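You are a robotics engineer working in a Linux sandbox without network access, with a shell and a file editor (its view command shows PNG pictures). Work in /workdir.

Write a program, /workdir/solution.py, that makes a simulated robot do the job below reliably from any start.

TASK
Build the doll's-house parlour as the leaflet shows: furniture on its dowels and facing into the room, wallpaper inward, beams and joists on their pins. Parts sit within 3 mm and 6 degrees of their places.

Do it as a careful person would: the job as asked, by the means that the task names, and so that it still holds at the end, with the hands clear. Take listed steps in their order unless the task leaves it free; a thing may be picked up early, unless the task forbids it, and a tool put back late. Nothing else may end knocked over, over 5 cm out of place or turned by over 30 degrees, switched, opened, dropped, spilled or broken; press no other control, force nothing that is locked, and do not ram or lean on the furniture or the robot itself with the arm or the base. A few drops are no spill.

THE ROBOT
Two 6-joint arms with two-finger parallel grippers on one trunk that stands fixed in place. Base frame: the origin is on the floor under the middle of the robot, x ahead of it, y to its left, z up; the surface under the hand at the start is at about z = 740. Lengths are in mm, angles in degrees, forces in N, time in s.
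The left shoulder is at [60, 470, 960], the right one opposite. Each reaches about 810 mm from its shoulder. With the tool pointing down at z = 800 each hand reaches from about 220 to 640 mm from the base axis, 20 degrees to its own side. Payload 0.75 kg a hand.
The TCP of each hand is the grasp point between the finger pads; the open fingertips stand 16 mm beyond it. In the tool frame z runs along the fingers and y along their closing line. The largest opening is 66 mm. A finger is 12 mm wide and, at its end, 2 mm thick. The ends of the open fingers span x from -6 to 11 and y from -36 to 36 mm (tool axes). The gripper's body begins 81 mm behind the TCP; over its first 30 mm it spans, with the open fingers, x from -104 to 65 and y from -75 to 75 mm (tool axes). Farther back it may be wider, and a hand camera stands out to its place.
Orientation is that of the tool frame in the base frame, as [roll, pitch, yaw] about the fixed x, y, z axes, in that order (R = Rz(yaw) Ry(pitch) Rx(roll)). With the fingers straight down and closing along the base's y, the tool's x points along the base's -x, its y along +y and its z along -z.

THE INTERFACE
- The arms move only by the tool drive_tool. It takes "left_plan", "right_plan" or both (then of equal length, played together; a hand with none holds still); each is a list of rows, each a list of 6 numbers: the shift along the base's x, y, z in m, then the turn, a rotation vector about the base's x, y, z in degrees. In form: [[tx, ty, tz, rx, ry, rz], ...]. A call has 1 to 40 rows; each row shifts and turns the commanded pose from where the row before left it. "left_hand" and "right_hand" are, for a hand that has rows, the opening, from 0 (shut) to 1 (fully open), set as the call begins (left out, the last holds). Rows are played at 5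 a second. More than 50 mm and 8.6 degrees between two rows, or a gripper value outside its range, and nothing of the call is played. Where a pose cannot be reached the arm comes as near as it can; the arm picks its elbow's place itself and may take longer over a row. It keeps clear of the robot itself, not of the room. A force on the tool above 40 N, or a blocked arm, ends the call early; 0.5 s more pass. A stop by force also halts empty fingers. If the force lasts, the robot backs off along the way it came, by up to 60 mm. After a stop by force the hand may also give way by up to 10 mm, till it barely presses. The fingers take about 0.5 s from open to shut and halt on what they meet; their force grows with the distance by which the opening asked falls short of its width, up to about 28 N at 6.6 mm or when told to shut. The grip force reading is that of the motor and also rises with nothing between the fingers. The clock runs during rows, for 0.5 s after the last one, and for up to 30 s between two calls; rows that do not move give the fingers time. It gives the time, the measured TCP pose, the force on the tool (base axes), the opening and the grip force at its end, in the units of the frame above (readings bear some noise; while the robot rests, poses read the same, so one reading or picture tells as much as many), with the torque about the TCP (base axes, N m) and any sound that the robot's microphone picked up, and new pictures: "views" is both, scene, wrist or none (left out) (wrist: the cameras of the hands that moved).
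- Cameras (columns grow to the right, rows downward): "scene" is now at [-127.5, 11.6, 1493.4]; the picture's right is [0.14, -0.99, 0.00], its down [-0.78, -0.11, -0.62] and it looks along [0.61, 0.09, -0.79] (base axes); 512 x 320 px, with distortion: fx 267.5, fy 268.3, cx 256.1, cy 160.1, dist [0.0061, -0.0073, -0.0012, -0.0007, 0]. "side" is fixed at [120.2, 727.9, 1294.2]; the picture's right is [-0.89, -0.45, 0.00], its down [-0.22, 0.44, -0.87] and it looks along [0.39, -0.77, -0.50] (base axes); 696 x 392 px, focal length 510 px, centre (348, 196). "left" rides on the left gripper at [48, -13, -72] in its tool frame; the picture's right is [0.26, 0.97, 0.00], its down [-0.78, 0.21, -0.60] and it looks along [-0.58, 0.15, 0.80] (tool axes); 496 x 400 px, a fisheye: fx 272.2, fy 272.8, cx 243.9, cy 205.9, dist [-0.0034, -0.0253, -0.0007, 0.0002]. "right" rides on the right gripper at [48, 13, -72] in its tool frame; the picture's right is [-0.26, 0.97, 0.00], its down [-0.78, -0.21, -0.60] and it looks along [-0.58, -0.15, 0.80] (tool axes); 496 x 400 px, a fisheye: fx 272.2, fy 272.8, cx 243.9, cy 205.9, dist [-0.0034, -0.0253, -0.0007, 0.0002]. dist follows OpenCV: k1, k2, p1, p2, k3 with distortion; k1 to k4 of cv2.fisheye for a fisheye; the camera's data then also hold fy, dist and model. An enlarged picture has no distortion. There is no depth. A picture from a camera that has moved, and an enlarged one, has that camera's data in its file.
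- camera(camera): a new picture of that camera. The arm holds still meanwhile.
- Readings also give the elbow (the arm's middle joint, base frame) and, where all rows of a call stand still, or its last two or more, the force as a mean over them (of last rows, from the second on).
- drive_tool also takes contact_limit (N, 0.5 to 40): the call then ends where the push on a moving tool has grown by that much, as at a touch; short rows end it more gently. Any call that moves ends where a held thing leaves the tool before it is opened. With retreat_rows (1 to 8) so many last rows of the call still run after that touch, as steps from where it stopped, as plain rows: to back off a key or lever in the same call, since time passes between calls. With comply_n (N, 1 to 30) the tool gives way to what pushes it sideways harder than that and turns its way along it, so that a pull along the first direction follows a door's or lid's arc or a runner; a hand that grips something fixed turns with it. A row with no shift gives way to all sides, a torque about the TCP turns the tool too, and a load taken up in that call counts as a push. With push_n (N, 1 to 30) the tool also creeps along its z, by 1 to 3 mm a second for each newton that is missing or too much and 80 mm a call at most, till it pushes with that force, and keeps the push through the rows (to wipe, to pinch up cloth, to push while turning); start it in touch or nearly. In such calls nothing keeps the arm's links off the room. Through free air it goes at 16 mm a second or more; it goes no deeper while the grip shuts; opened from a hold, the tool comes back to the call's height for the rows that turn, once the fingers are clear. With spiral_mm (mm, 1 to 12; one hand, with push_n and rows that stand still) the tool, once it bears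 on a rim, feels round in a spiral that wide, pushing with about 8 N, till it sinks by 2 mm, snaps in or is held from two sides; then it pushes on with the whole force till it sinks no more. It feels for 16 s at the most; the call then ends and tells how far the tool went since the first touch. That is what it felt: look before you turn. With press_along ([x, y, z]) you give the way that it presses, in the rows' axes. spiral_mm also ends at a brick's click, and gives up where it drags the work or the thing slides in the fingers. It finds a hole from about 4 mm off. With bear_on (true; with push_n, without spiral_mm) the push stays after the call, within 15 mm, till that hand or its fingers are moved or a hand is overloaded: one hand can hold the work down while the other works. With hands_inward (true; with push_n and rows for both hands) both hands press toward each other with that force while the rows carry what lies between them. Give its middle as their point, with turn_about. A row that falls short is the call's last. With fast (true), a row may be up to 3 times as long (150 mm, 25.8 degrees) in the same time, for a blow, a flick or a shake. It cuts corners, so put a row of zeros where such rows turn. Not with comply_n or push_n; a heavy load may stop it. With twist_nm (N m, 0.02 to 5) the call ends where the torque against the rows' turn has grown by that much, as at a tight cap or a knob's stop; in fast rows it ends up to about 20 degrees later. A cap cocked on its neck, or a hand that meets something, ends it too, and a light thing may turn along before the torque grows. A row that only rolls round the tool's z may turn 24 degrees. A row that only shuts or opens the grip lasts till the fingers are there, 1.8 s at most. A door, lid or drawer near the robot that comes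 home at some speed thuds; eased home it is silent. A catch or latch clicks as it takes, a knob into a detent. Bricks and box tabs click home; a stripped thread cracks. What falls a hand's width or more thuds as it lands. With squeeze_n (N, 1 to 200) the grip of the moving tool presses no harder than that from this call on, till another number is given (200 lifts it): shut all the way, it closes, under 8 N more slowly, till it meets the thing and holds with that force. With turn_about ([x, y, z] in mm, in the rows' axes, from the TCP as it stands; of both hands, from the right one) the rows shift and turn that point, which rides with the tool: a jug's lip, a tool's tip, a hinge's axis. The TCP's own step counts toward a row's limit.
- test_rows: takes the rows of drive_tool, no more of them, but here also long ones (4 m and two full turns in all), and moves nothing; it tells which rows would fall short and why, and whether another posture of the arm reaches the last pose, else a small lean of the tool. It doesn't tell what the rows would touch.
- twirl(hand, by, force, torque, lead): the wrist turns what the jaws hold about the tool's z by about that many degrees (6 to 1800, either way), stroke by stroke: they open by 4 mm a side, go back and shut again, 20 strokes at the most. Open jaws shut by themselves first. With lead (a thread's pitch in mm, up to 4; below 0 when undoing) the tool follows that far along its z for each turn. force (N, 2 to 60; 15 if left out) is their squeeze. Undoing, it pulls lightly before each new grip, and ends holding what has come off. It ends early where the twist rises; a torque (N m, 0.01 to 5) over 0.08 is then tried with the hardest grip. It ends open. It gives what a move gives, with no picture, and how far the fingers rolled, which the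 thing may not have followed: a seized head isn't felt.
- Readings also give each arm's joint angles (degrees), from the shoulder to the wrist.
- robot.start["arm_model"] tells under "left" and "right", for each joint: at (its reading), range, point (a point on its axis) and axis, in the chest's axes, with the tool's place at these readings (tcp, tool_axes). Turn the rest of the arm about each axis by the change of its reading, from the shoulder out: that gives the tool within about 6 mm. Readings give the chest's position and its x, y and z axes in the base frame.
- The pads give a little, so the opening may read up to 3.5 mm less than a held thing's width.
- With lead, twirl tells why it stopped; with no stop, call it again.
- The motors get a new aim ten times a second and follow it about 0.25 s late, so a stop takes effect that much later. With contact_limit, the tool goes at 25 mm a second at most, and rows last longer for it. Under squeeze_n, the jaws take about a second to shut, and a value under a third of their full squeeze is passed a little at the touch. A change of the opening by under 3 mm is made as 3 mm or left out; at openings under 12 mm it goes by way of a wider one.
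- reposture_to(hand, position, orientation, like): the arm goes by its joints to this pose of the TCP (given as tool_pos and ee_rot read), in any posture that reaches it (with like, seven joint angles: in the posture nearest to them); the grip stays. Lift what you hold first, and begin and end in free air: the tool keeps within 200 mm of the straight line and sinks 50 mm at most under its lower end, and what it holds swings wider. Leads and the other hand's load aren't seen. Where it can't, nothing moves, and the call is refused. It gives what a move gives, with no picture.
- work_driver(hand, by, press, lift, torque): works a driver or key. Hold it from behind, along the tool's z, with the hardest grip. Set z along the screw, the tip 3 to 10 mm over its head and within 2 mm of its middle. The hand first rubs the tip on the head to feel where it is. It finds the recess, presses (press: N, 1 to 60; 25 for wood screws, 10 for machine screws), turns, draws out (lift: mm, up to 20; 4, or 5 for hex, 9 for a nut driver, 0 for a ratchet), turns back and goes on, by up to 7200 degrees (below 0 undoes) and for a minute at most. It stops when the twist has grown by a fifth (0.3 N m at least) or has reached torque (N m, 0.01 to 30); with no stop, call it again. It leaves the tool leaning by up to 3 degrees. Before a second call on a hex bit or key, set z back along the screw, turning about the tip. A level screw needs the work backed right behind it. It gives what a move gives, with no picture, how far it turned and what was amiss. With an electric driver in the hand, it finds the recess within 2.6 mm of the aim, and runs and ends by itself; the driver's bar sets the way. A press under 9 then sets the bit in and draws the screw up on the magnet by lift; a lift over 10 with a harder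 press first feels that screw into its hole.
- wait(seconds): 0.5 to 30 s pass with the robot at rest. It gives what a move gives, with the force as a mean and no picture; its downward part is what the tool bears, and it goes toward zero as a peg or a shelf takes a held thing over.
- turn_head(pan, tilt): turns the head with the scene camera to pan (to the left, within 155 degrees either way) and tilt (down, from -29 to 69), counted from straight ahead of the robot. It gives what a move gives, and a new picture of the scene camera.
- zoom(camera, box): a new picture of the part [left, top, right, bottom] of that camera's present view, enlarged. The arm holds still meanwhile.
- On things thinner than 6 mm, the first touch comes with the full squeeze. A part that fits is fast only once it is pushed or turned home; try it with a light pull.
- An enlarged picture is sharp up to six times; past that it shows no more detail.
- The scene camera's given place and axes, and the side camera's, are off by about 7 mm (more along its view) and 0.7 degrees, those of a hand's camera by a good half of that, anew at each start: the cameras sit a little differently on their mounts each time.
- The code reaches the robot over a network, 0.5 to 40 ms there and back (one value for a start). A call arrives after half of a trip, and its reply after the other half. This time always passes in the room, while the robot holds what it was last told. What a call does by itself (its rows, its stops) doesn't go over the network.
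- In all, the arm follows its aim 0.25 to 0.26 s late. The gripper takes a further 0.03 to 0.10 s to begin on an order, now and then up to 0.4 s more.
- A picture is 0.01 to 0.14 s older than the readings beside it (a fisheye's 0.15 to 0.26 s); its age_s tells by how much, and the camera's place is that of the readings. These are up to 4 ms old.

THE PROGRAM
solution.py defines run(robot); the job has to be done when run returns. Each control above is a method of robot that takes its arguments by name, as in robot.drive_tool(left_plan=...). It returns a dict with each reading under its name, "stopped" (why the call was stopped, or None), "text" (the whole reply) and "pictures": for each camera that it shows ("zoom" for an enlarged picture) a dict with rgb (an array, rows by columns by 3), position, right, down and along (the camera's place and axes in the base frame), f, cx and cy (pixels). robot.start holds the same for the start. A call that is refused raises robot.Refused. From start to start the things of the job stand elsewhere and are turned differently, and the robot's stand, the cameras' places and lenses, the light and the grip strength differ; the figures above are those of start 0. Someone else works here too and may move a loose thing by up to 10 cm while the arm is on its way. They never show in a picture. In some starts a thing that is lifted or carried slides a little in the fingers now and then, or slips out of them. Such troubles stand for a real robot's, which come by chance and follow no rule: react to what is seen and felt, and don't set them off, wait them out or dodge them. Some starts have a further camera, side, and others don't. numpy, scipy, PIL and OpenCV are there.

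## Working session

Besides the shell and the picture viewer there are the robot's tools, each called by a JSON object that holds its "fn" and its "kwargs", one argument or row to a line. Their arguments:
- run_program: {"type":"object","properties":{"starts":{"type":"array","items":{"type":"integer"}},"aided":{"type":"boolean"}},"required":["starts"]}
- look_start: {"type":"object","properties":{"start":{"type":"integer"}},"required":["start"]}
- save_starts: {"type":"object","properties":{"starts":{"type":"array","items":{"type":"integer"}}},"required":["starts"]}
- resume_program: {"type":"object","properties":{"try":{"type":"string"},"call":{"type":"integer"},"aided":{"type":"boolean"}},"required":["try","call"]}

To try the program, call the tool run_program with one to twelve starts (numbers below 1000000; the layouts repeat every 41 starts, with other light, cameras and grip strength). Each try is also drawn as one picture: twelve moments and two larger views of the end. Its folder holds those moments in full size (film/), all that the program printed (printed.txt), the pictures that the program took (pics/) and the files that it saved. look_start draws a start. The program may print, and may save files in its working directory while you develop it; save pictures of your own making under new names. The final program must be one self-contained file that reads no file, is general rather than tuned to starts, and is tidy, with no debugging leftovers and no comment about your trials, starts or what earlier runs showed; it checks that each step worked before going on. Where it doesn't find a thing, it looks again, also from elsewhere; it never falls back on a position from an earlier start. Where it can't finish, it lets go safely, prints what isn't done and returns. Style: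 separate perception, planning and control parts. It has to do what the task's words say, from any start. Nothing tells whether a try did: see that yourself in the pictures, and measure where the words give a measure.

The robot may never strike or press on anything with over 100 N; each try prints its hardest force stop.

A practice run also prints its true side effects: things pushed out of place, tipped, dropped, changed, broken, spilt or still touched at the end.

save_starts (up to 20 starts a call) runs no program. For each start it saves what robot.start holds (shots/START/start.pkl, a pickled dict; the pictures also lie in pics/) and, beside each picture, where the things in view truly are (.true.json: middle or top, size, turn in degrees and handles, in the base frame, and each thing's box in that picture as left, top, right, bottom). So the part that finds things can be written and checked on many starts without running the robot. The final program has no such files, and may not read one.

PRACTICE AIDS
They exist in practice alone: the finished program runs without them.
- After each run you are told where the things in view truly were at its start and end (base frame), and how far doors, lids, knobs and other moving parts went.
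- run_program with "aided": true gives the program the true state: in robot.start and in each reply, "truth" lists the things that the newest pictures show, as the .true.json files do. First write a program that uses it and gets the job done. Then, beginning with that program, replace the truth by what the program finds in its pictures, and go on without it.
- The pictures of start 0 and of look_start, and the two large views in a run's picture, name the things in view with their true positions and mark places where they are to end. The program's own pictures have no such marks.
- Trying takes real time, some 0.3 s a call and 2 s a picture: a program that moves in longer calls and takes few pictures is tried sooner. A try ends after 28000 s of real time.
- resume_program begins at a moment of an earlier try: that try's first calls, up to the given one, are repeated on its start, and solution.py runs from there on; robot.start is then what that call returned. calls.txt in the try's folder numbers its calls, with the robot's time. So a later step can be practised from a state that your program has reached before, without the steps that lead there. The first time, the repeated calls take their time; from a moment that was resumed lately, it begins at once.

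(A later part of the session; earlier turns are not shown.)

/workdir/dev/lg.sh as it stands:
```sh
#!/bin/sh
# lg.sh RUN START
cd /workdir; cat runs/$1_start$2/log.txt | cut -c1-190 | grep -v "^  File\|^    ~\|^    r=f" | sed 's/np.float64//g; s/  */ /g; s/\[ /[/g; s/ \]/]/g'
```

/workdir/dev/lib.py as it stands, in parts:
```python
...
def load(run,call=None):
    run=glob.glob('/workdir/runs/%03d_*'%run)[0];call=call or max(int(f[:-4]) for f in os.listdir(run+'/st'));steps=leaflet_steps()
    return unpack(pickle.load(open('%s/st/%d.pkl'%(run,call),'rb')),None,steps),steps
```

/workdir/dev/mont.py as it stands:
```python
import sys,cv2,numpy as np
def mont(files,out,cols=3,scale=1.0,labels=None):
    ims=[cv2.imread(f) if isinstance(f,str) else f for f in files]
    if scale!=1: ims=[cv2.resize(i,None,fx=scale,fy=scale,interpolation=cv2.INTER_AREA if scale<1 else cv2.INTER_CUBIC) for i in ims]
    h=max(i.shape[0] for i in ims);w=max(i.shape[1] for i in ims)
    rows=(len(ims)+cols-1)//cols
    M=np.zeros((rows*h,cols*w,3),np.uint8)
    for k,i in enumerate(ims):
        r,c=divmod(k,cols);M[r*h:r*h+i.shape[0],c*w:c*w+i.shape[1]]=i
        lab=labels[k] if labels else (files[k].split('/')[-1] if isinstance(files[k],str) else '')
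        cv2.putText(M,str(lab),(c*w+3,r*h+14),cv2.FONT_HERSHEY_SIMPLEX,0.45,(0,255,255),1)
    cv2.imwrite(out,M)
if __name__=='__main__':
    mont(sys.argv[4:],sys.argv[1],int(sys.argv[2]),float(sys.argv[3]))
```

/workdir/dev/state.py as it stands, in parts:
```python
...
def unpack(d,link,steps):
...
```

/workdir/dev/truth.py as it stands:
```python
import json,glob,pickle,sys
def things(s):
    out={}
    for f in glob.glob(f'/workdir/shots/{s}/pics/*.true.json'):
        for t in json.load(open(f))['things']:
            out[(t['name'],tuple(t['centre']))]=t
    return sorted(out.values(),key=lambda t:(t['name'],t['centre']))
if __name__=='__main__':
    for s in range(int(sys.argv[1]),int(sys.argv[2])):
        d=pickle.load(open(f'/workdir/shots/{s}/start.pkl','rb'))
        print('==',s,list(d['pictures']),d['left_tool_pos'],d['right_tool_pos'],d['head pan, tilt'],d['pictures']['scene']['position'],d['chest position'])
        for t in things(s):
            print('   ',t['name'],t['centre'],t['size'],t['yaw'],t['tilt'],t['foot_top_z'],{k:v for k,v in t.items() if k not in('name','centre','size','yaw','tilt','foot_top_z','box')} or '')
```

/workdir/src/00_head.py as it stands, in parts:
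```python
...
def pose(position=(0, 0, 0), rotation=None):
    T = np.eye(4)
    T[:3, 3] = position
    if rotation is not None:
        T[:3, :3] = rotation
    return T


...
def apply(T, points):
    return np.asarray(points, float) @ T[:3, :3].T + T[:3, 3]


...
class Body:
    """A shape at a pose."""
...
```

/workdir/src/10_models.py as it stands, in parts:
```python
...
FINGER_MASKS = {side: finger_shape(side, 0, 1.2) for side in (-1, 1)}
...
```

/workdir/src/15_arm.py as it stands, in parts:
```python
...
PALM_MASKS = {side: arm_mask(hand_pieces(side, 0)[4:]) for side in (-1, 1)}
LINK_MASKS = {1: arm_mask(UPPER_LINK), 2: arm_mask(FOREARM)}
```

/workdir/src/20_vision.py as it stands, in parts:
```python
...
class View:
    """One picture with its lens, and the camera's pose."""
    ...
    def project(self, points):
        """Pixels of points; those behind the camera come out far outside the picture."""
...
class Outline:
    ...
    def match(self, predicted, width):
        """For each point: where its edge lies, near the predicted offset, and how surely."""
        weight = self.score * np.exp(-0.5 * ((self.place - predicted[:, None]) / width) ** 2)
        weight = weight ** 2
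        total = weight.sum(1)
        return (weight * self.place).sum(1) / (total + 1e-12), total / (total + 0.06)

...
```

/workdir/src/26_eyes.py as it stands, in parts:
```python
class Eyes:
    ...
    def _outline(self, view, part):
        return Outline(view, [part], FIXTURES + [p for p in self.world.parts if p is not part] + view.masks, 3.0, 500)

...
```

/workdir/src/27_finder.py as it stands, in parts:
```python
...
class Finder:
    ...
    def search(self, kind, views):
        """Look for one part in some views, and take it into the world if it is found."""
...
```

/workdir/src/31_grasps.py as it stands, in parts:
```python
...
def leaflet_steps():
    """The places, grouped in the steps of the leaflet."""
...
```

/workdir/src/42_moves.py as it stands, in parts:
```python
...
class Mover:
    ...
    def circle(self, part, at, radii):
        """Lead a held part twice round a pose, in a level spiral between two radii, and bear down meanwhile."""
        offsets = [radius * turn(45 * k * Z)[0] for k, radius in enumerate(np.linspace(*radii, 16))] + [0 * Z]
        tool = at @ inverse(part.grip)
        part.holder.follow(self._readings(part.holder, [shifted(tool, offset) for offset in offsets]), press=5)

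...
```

```bash
cd /workdir; cat > dev/rl.py <<'E'
from lib import *
def rec(run,start,n):
    d=pickle.load(open('/workdir/runs/%03d_start%d/rec/%03d.pkl'%(run,start,n),'rb'));steps=leaflet_steps()
    B=unpack(d['state'],None,steps);views=[]
    for v in d['views']:
        o=View.__new__(View);o.__dict__.update(v);o.rgb=np.float32(v['rgb'])
        o.masks=[Body('m',{'f':FINGER_MASKS,'p':PALM_MASKS,'l':LINK_MASKS}[a][k],T) for (a,k),T in v['masks']];views.append(o)
    return d,B,B.world.parts[d['index']],views
def tile(B,part,v,size=330,truth=None,g=0.55,marks=True):
    px=v.project(apply(part.pose,part.shape.points));px=np.clip(px,0,v.size);c=(px.min(0)+px.max(0))/2;h=max(np.ptp(px,axis=0).max()/2*1.25+10,40);k=size/(2*h)
    M=np.array([[k,0,size/2-k*c[0]],[0,k,size/2-k*c[1]]])
    im=cv2.warpAffine((255*(v.rgb[...,::-1].clip(0,255)/255)**g).astype(np.uint8),M,(size,size),flags=cv2.INTER_CUBIC)
    o=B.eyes._outline(v,part)
    if len(o) and marks:
        o.search(4);pl,su=o.match(np.zeros(len(o)),0.8)
        for q,s in zip(o.pixels,su): cv2.circle(im,tuple(np.rint((M@np.r_[q,1])*4).astype(int)),3,(0,255,0) if s>0.5 else (0,0,255),-1,cv2.LINE_AA,2)
    return im
if __name__=='__main__':
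    run,start=int(sys.argv[1]),int(sys.argv[2]);ims=[];labs=[]
    for n in map(int,sys.argv[3:]):
        d,B,p,views=rec(run,start,n);p.pose=d['after']
        for k in range(3):
            ims.append(tile(B,p,views[k]) if k<len(views) else np.zeros((330,330,3),np.uint8));labs.append('%d %s'%(n,(p.middle-d['truth']['centre']).round() if d['truth'] else '') if k==0 else '')
    mont(ims,'/workdir/v/a.png',6 if len(ims)>6 else 3,1,labs)
E
cd dev; OMP_NUM_THREADS=1 python3 rl.py 27 55 88 101 102 103 105 106; cd ..; dev/lg.sh 027 55 | awk '/rec100 /{p=1} /rec108 /{p=0} p' | grep -v "^ look\|measure#" | cut -c1-170 | head -60
```

```text
 rec100 beam 0.14 ERR [0.3 -0.1 0.1] tilt 0/0 yaw -90/-90
 score clock [54. -62. 60.] head 0.00
 rec101 clock 0.00 ERR [-0.4 -0.5 0.1] tilt 0/0 yaw -90/-90
 plan post -0.8 ['r w18 at[2 1 99] tilt69 az-8'] 0.2s
 fit post [65. -100. 18.] c384
 travel r err [-0.34 1.45 -0.34 0.11 0.05 0.17] q [20. 59. 49. 77. 58. -99.] t 738 c385
 locate post held 0.93 2 d [-2.6 -3.32 -10.35 0.02 1.03 0.94]
 rec102 post held 0.93 ERR [0.4 -1.9 -10.5] tilt 1/3 yaw -179/171
 SLIDE post tool axes [10.9 0.01 0.42 -1.23 0.15 0.63] down [0.94 -0.03 0.35] c386
 travel r err [-0.68 1.73 0.08 -0.05 0.01 0.1] q [48. 56. 53. -78. 54. 98.] t 745 c387
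 locate post held 0.44 2 d [10.24 -1.02 0.93 0.14 -0.93 -0.14]
 rec103 post held 0.44 ERR [7.7 -2.5 -9.] tilt 1/2 yaw 90/80
 SLIDE post tool axes [-3.91 0.1 7.68 0.03 -0.9 0.32] down [0.94 -0.01 0.35] c388
 travel r err [-0.11 -1.14 -0.66 -0.18 0.07 -0.14] q [49. 55. 55. -77. 54. 99.] t 748 c389
 locate post held 0.66 2 d [0.14 0.24 -0.08 0.3 0.84 -0.26]
 rec104 post held 0.66 ERR [7.8 -2.4 -9.7] tilt 1/3 yaw 90/80
 travel l err [-2.35 1.83 -0.64 -0.06 0.02 -0.11] q [30. 50. 54. 38. 48. -117.] t 755 c391
 locate post held 0.79 3 d [-8.44 2.9 -11.44 1.7 5.1 -0.3]
 rec105 post held 0.79 ERR [4.5 -1. -21.8] tilt 6/3 yaw 89/80
 SLIDE post tool axes [9.99 -0.13 5.37 -0.03 5.3 0.9] down [0.93 -0. 0.37] c394
 glide r by [-4.9 2.2 2.4] err [-0.12 -1.7 -2.4 -0.1 0.12 -0.17] F [-0.2 -0.5 -1.3] op 17.1
 locate post held 0.84 3 d [3.96 -1.32 0.5 -0.67 -1.67 1.18]
 rec106 post held 0.84 ERR [9.1 -2.6 -20.] tilt 2/3 yaw 91/81
 glide r by [-0.1 1.9 1.5] err [-0.2 -1.66 -1.03 0.11 0.12 0.2] F [-2.2 -2.3 -0.3] op 17.1
 glide r by [0.2 1.7 1.] err [1.22 -0.75 3.56 0.23 -0.16 -0.01] F [1.1 0.9 -0.5] op 17.1
 glide r by [-1.2 0.8 -3.6] err [0.94 -1.62 2.24 -0.03 -0.14 -0.24] F [-0.4 -0.3 -1.1] op 17.1
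 glide r by [-0.9 1.6 -8.2] err [0.38 -0.61 -2.87 0.14 0.37 0.06] F [3.7 3.9 -0.2] op 17.1
 ENGAGE post True [-0.42 -0.28 6.02 0.14 0.37 0.06] e0 s0 l0 c401
 glide r by [-0.4 0.6 -6.1] err [0.55 -1.31 0.13 0.14 0.03 -0.24] F [-0.8 0. -0.4] op 17.1
 locate post held -1.00 3 d [0. 0. 0. 0. 0. 0.]
 rec107 post held -1.00 ERR [8.5 -2.2 -20.9] tilt 0/1 yaw 90/80
PRINT Trying again: the post does not show in the right hand
RECOVER c404
 open l 66.0 -> 65.8 grip 0.0 F [-1.3 0.1 0.]
 score joist [-36. -275. 12.] head 0.00
```

View /workdir/v/a.png

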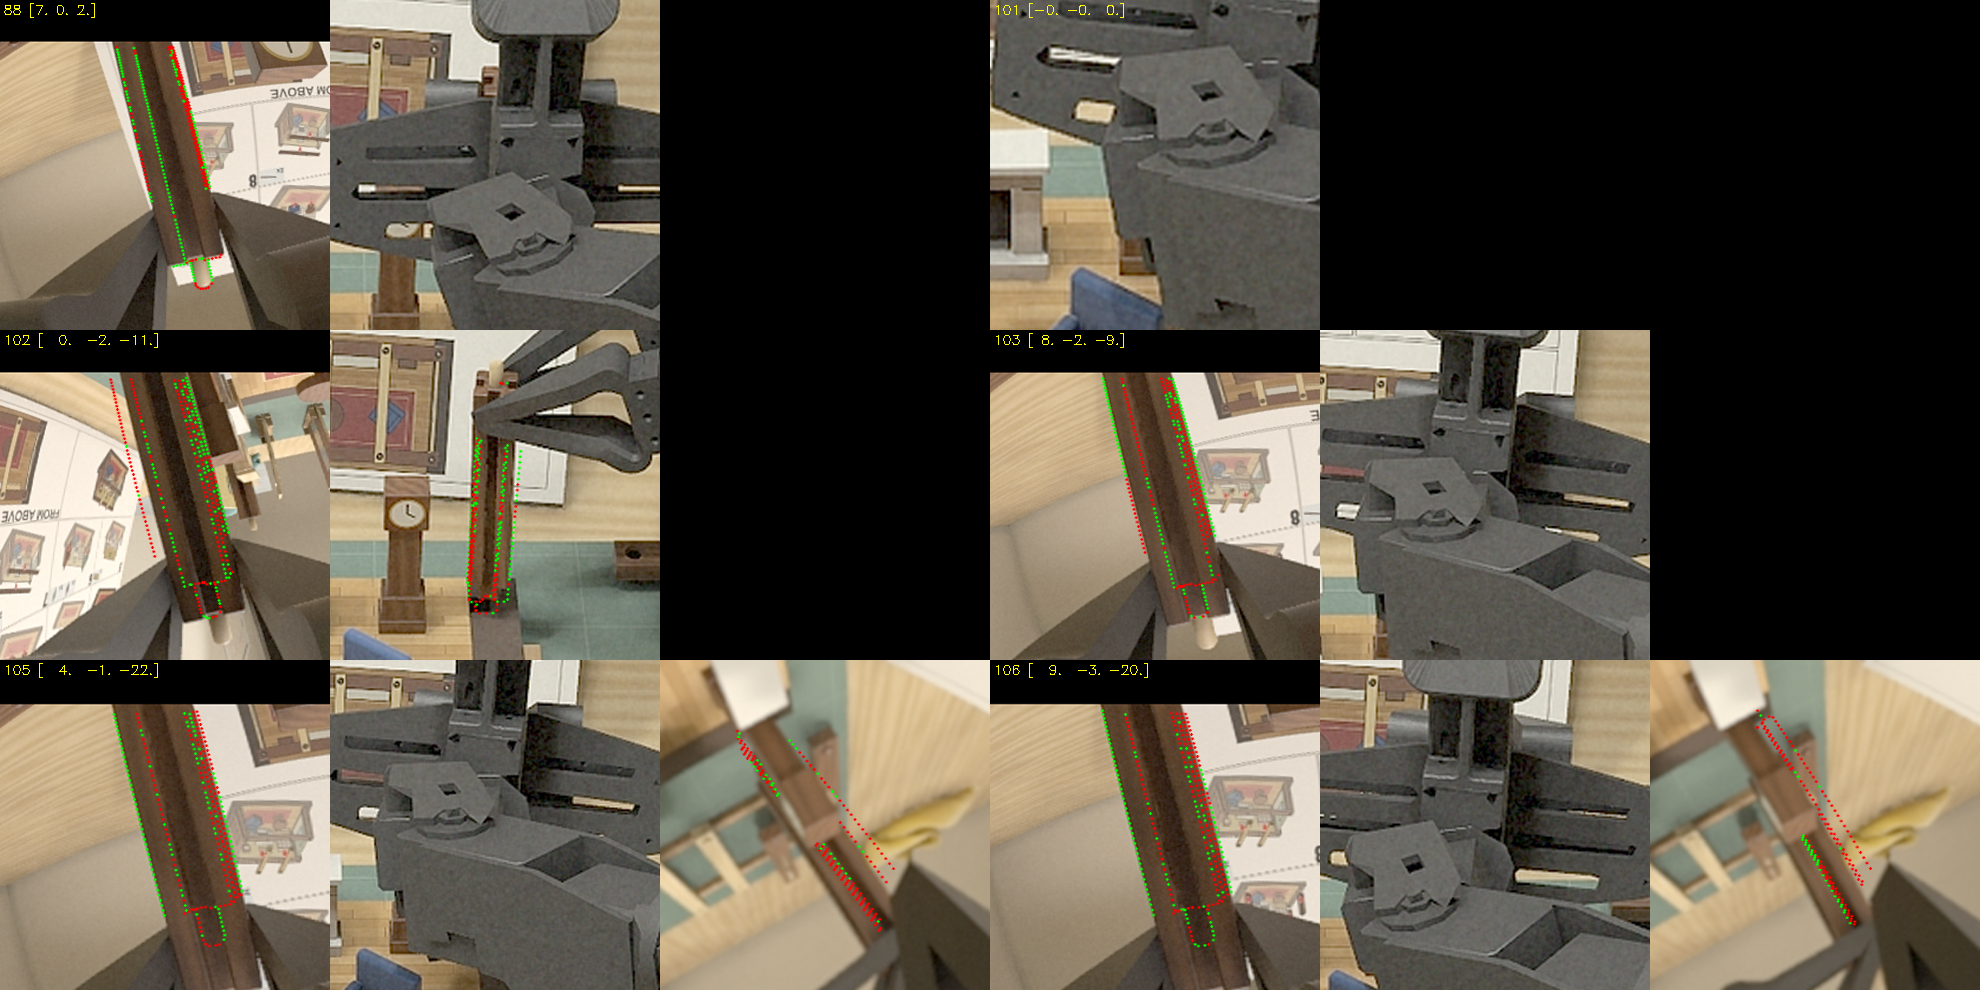

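```bash
cd /workdir; dev/lg.sh 027 55 | grep "rec8[3-9]\|rec9[0-3]\|plan post" | cut -c1-150;  dev/lg.sh 027 66 | grep "rec6[2-9]\|rec7[0-7]\|plan post" | cut -c1-150; cd dev; OMP_NUM_THREADS=1 python3 rl.py 27 55 86 87 89 90; cp ../v/a.png ../v/b.png;  OMP_NUM_THREADS=1 python3 rl.py 27 66 64 67 68 70; python3 mont.py ../v/c.png 1 1 ../v/b.png ../v/a.png
```

```text
 plan post 1.1 ['l w18 at[0 0 100] tilt70 az1'] 1.0s
 plan post 1.2 ['l w18 at[0 0 100] tilt60 az0'] 0.8s
 plan post 1.3 ['l w18 at[0 0 100] tilt40 az-90'] 0.7s
 plan post 1.1 ['l w18 at[0 0 100] tilt80 az-92'] 0.7s
 plan post -0.6 ['l w18 at[-3 0 99] tilt80 az-91'] 0.3s
 plan post 4.0 ['l w18 at[0 0 55] tilt70 az1', 'r w18 at[0 0 100] tilt70 az-180'] 1.1s
 plan post 4.2 ['l w18 at[0 0 33] tilt60 az0', 'r w18 at[0 0 100] tilt70 az-180'] 1.1s
 plan post 4.2 ['l w18 at[0 0 48] tilt60 az-90', 'r w18 at[0 0 100] tilt70 az90'] 1.0s
 rec83 post 0.07 ERR [0.2 0.1 0.] tilt 0/0 yaw -90/-90
 rec84 post free 1.93 ERR [0.1 -0.2 0.] tilt 0/0 yaw -90/-90
 rec85 post held 1.06 ERR [-0.3 -0.3 0.9] tilt 0/0 yaw -91/-90
 plan post 4.0 ['l w18 at[0 0 56] tilt70 az0', 'r w18 at[0 0 100] tilt70 az-180'] 0.5s
 rec86 post held 1.61 ERR [-0.2 -0.5 -0.2] tilt 46/46 yaw -168/-169
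 rec87 post held 1.78 ERR [-0.3 0.5 -0.7] tilt 46/46 yaw -168/-169
 plan post -0.8 ['r w18 at[0 1 100] tilt87 az106'] 0.2s
 rec88 post held 0.66 ERR [7. 0.3 1.6] tilt 6/0 yaw 94/89
 rec89 post held 0.93 ERR [7. -0.7 0.] tilt 1/6 yaw 90/86
 rec90 post held 1.40 ERR [-0.8 -0.1 -0.7] tilt 5/6 yaw 86/86
 rec91 post held 0.92 ERR [0.3 -1.4 -0.3] tilt 2/1 yaw 93/90
 rec92 post held 0.93 ERR [-0.1 -2.2 -0.5] tilt 1/3 yaw 92/87
 rec93 post held 0.84 ERR [-0.1 -1. -0.2] tilt 1/2 yaw 92/85
 plan post -0.8 ['r w18 at[2 1 99] tilt69 az-8'] 0.2s
 plan post 8.4 ['r w18 at[3 11 120] tilt73 az-10'] 0.2s
 plan post 8.4 ['r w18 at[4 12 120] tilt73 az-10'] 0.2s
 plan post 8.4 ['r w18 at[4 11 119] tilt72 az-11'] 0.2s
 plan post 1.1 ['r w18 at[0 0 100] tilt71 az-3'] 0.2s
 plan post None 0.7s
 plan post None 0.7s
 plan post 4.2 ['l w18 at[0 0 33] tilt50 az90', 'r w18 at[0 0 100] tilt70 az-90'] 1.4s
 plan post 4.2 ['l w18 at[0 0 48] tilt60 az-90', 'r w18 at[0 0 100] tilt70 az90'] 0.9s
 plan post None 0.3s
 plan post 4.9 ['l w18 at[0 0 38] tilt50 az90', 'r w18 at[-6 0 100] tilt50 az-90'] 0.4s
 plan post -0.1 ['r w18 at[-6 0 98] tilt59 az91'] 0.2s
 plan post 0.1 ['l w18 at[0 0 48] tilt20 az-90'] 0.9s
 plan post None 0.6s
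 plan post None 0.6s
 plan post -1.4 ['l w18 at[0 0 47] tilt20 az-91'] 0.6s
 plan post None 0.5s
 plan post None 0.6s
 plan post None 0.6s
 plan post None 0.6s
 plan post None 0.6s
 plan post None 0.6s
 plan post None 0.6s
 plan post 2.4 ['l w18 at[0 0 100] tilt70 az1'] 1.1s
 plan post 2.4 ['l w18 at[0 0 100] tilt70 az2'] 1.0s
 plan post 2.4 ['l w18 at[0 0 100] tilt70 az1'] 0.7s
 plan post 2.4 ['l w18 at[0 0 100] tilt70 az-89'] 0.6s
 rec62 post 0.16 ERR [0.1 0.1 0.] tilt 0/0 yaw -89/-90
 rec63 post 0.00 ERR [0.1 0.4 -0.] tilt 0/0 yaw -89/-90
 rec64 post free 0.85 ERR [9.8 2.1 1.3] tilt 0/0 yaw -98/-90
 plan post 4.5 ['l w18 at[0 -6 100] tilt70 az-8'] 1.0s
 plan post 2.6 ['l w18 at[0 0 100] tilt70 az2'] 0.7s
 plan post 2.6 ['l w18 at[0 0 100] tilt70 az1'] 0.6s
 plan post 2.6 ['l w18 at[0 0 100] tilt70 az-89'] 0.6s
 rec65 post 0.00 ERR [0.3 0.4 -0.] tilt 0/0 yaw -89/-90
 rec66 post 0.03 ERR [0.2 0.2 0.] tilt 0/0 yaw -89/-90
 rec67 post free 0.95 ERR [7.1 1.4 1.2] tilt 3/0 yaw -95/-90
 rec68 post held 0.76 ERR [28.3 -3.9 9.] tilt 27/1 yaw -103/-98
 plan post 8.8 ['l w18 at[1 -4 97] tilt72 az-10', 'r w18 at[0 0 10] tilt180 az0', 'l w18 at[0 0 100] tilt70 az-180'] 0.7s
 rec69 post held 1.44 ERR [1.8 -0.7 -2.4] tilt 111/110 yaw 39/32
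 plan post 2.4 ['l w18 at[2 2 99] tilt81 az-36'] 0.1s
 rec70 post held 0.67 ERR [16.3 1.5 4.3] tilt 22/4 yaw -88/-88
 rec71 dresser 0.03 ERR [-0.7 -0.4 0.1] tilt 1/0 yaw -90/-90
 rec72 post 0.02 ERR [0.2 0.2 0.] tilt 0/0 yaw -89/-90
 rec73 door wall 0.10 ERR [-1.4 -0.2 -0.3] tilt 1/3 yaw -90/-90
 plan post 8.5 ['l w18 at[1 4 97] tilt74 az1', 'r w18 at[0 0 10] tilt180 az0', 'l w18 at[0 0 100] tilt70 az-180'] 0.7s
 rec74 post held 1.66 ERR [-0.5 1.3 -0.4] tilt 107/106 yaw 42/40
 plan post 3.0 ['l w18 at[0 7 101] tilt81 az-27'] 0.1s
 rec75 post held 0.68 ERR [1.6 -0.7 -1.] tilt 1/1 yaw -92/-89
 rec76 post held 0.56 ERR [3.2 -0.4 -0.2] tilt 0/1 yaw -92/-88
 rec77 post held 0.70 ERR [2.4 0.3 -0.1] tilt 1/1 yaw -92/-88
 plan post 8.9 ['l w18 at[0 5 102] tilt70 az5', 'r w18 at[0 0 10] tilt180 az0', 'l w18 at[0 0 100] tilt70 az-180'] 0.7s
 plan post 8.9 ['l w18 at[0 5 99] tilt69 az-16', 'r w18 at[0 0 10] tilt180 az0', 'l w18 at[0 0 100] tilt70 az-180'] 0.8s
 plan post 5.1 ['r w18 at[0 0 12] tilt81 az106', 'l w18 at[0 0 100] tilt70 az-180'] 0.3s
 plan post 0.9 ['l w18 at[0 -3 100] tilt41 az-112'] 0.1s
```

View /workdir/v/c.png

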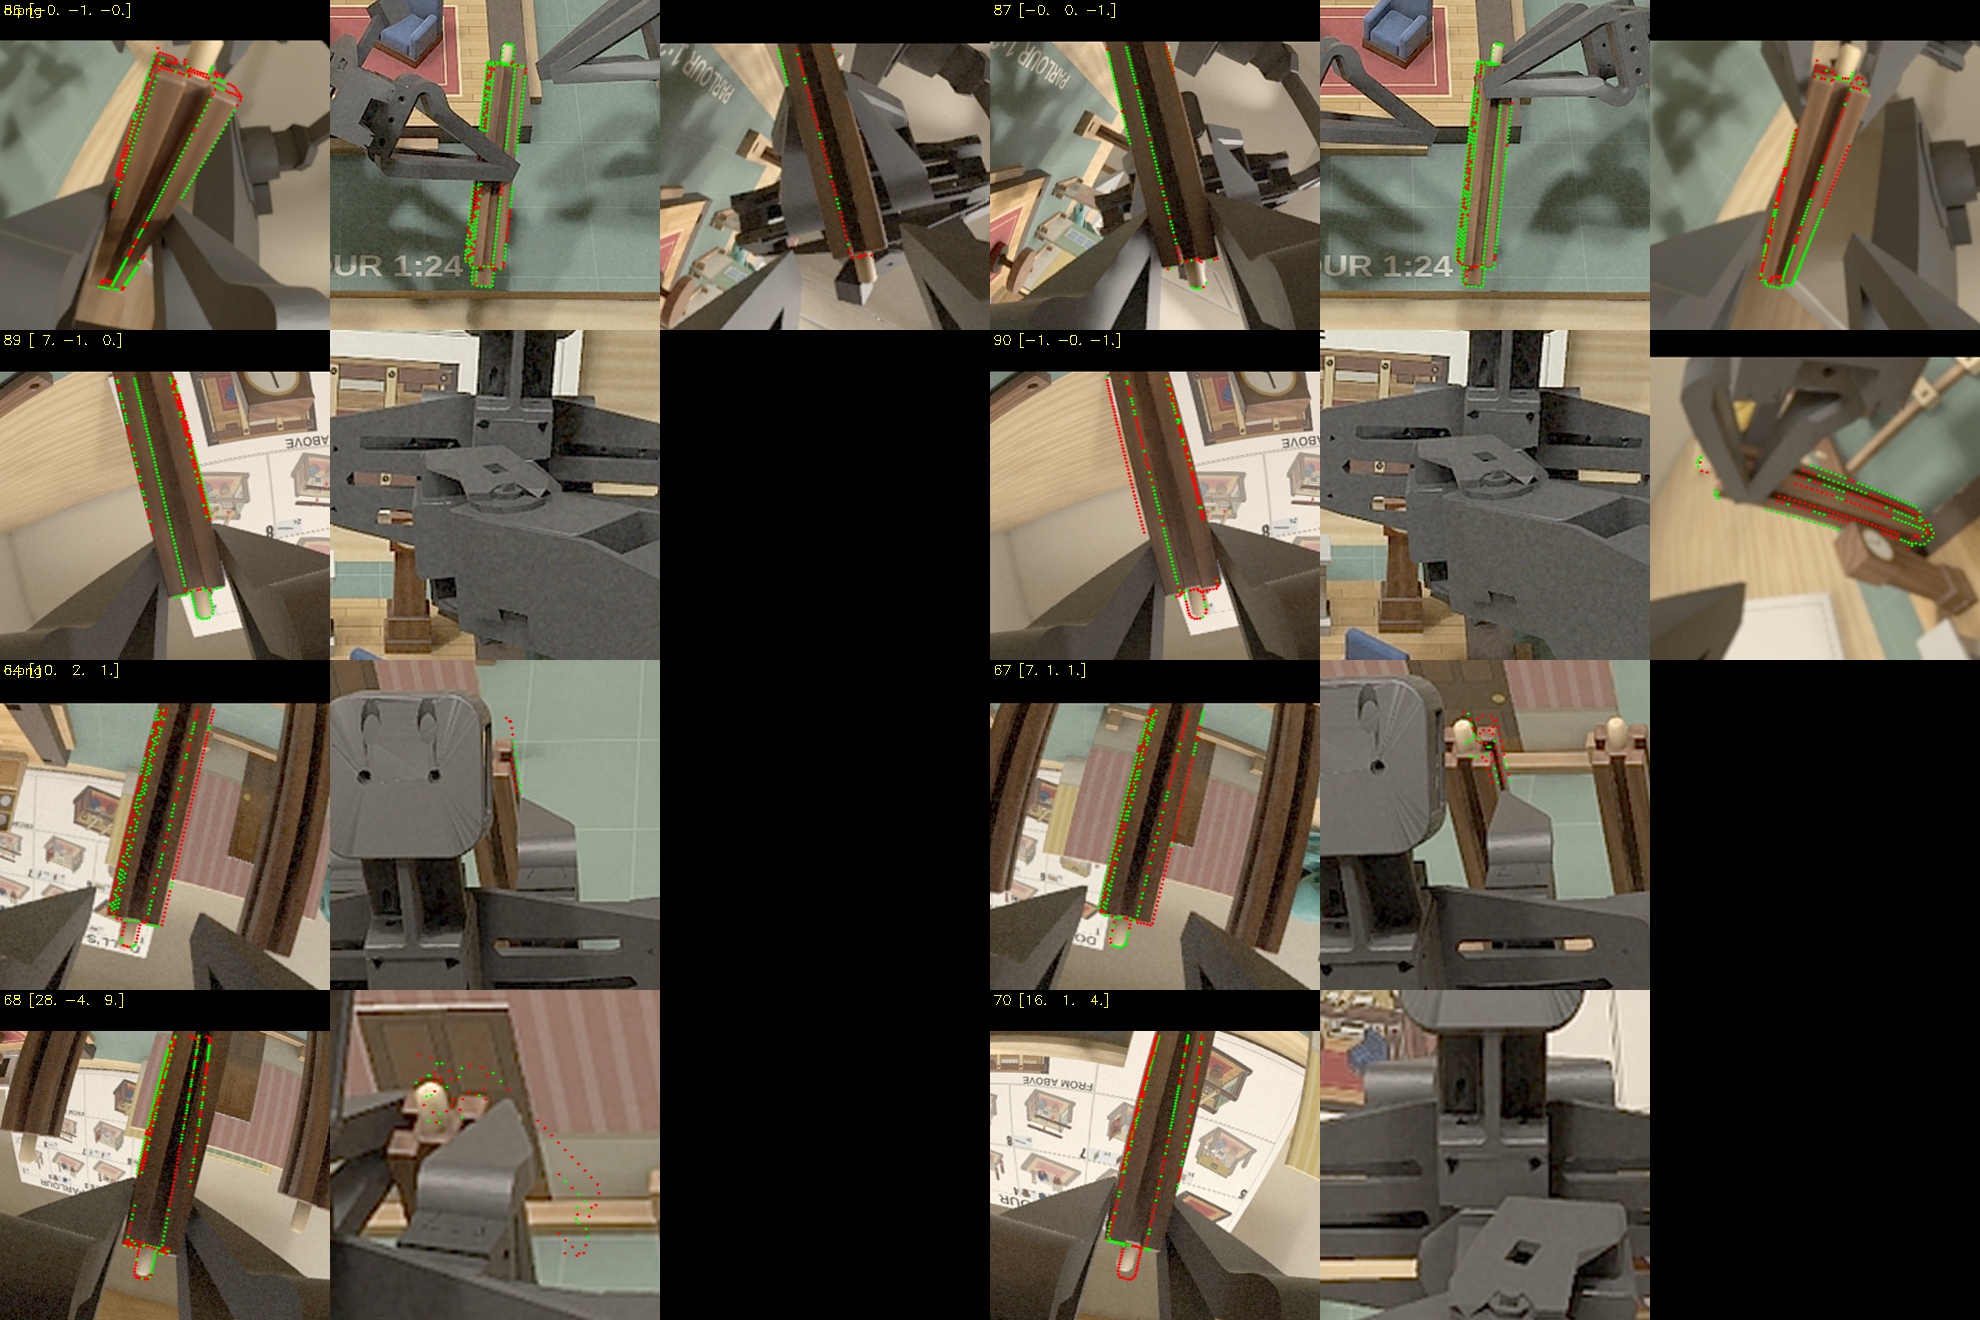

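```bash
cd /workdir/dev; cat > g2.py <<'E'
from rl import *
ims=[]
for run,s,n,k in ((27,55,86,0),(27,55,87,2),(27,55,84,0),(27,55,84,1),(27,55,86,1),(27,66,67,1)):
    d,B,p,views=rec(run,s,n);p.pose=d['after'];v=views[k]
    c=v.project(apply(p.pose,[0,0,100.]));dist=np.linalg.norm(apply(p.pose,[0,0,100.])-v.pose[:3,3]);h=26*v.focal[0]/dist;size=600;kk=size/2/h
    M=np.array([[kk,0,size/2-kk*c[0]],[0,kk,size/2-kk*c[1]]])
    ims.append(cv2.warpAffine((255*(v.rgb[...,::-1].clip(0,255)/255)**.55).astype(np.uint8),M,(size,size),flags=cv2.INTER_CUBIC))
mont(ims,'/workdir/v/a.png',3,1)
E
OMP_NUM_THREADS=1 python3 g2.py
```

```text
(no output)
```

View /workdir/v/a.png

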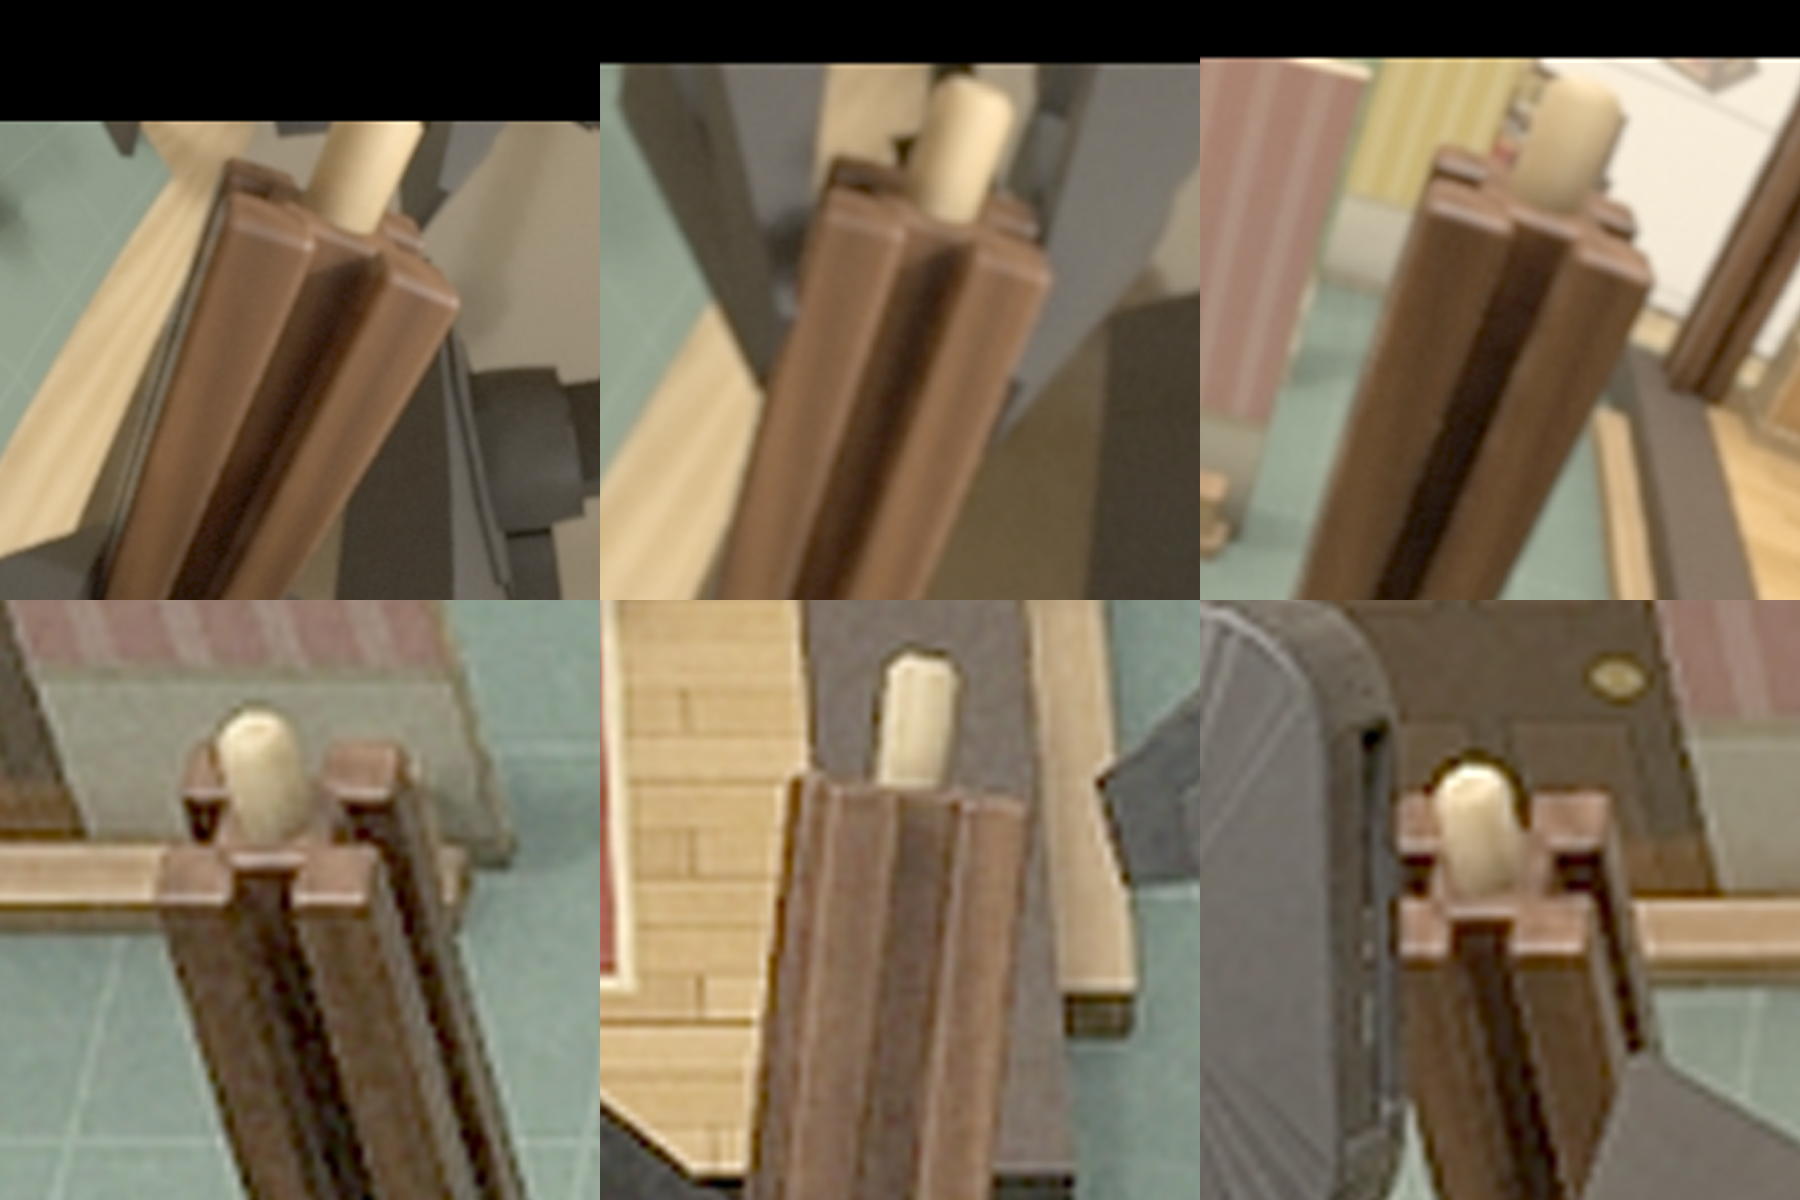

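```bash
cd /workdir; ls; wc -l src/*.py; ls dev runs | head -120
```

```text
build.sh
dev
pics
runs
shots
solution.py
src
start0
v
   186 src/00_head.py
   176 src/10_models.py
   101 src/15_arm.py
   312 src/20_vision.py
    79 src/22_reckon.py
    58 src/23_world.py
    33 src/24_kit.py
   192 src/25_search.py
   108 src/26_eyes.py
   125 src/27_finder.py
   135 src/30_paths.py
   154 src/31_grasps.py
   355 src/33_plans.py
   132 src/40_hand.py
    90 src/42_moves.py
   217 src/44_job.py
   161 src/46_build.py
  2614 total
dev:
P.json
a1.py
a2.py
a3.py
a4.py
a5.py
a6.py
b1.py
b2.py
b3.py
b4.py
b5.py
ba.pkl
ba.py
base.py
body.pkl
c1.py
c2.py
d1.py
e2.py
e3.py
e4.py
e5.py
e6.py
e7.py
e8.py
ed.py
f1.py
f2.py
f3.py
f4.py
g1.py
g2.py
lf.py
lf2.py
lg.sh
lib.py
mont.py
overlays
p1.py
plot.py
pm.py
r1.py
rec.py
res.sh
resume.txt
rl.py
s0.py
s1.py
s2.py
s3.py
s4.py
s5.py
s6.py
s7.py
s8.py
spy.py
state.py
sv.py
t.py
t2.py
t3.py
truth.py
util.py
worlds
x1.py
x2.py
x3.py
x4.py
x5.py
x6.py

runs:
002_start1
004_start0
005_start0
006_start0
007_start0
008_start0
009_start0
010_start0
011_start0
011_start3
011_start4
012_start0
012_start4
013_start0
013_start4
014_start4
015_start4
016_start0
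017_start24
018_start24
019_start24
020_start24
023_start0
023_start24
026_start0
026_start14
026_start2
026_start3
026_start7
026_start9
027_start42
027_start49
027_start52
027_start55
027_start58
027_start66
```

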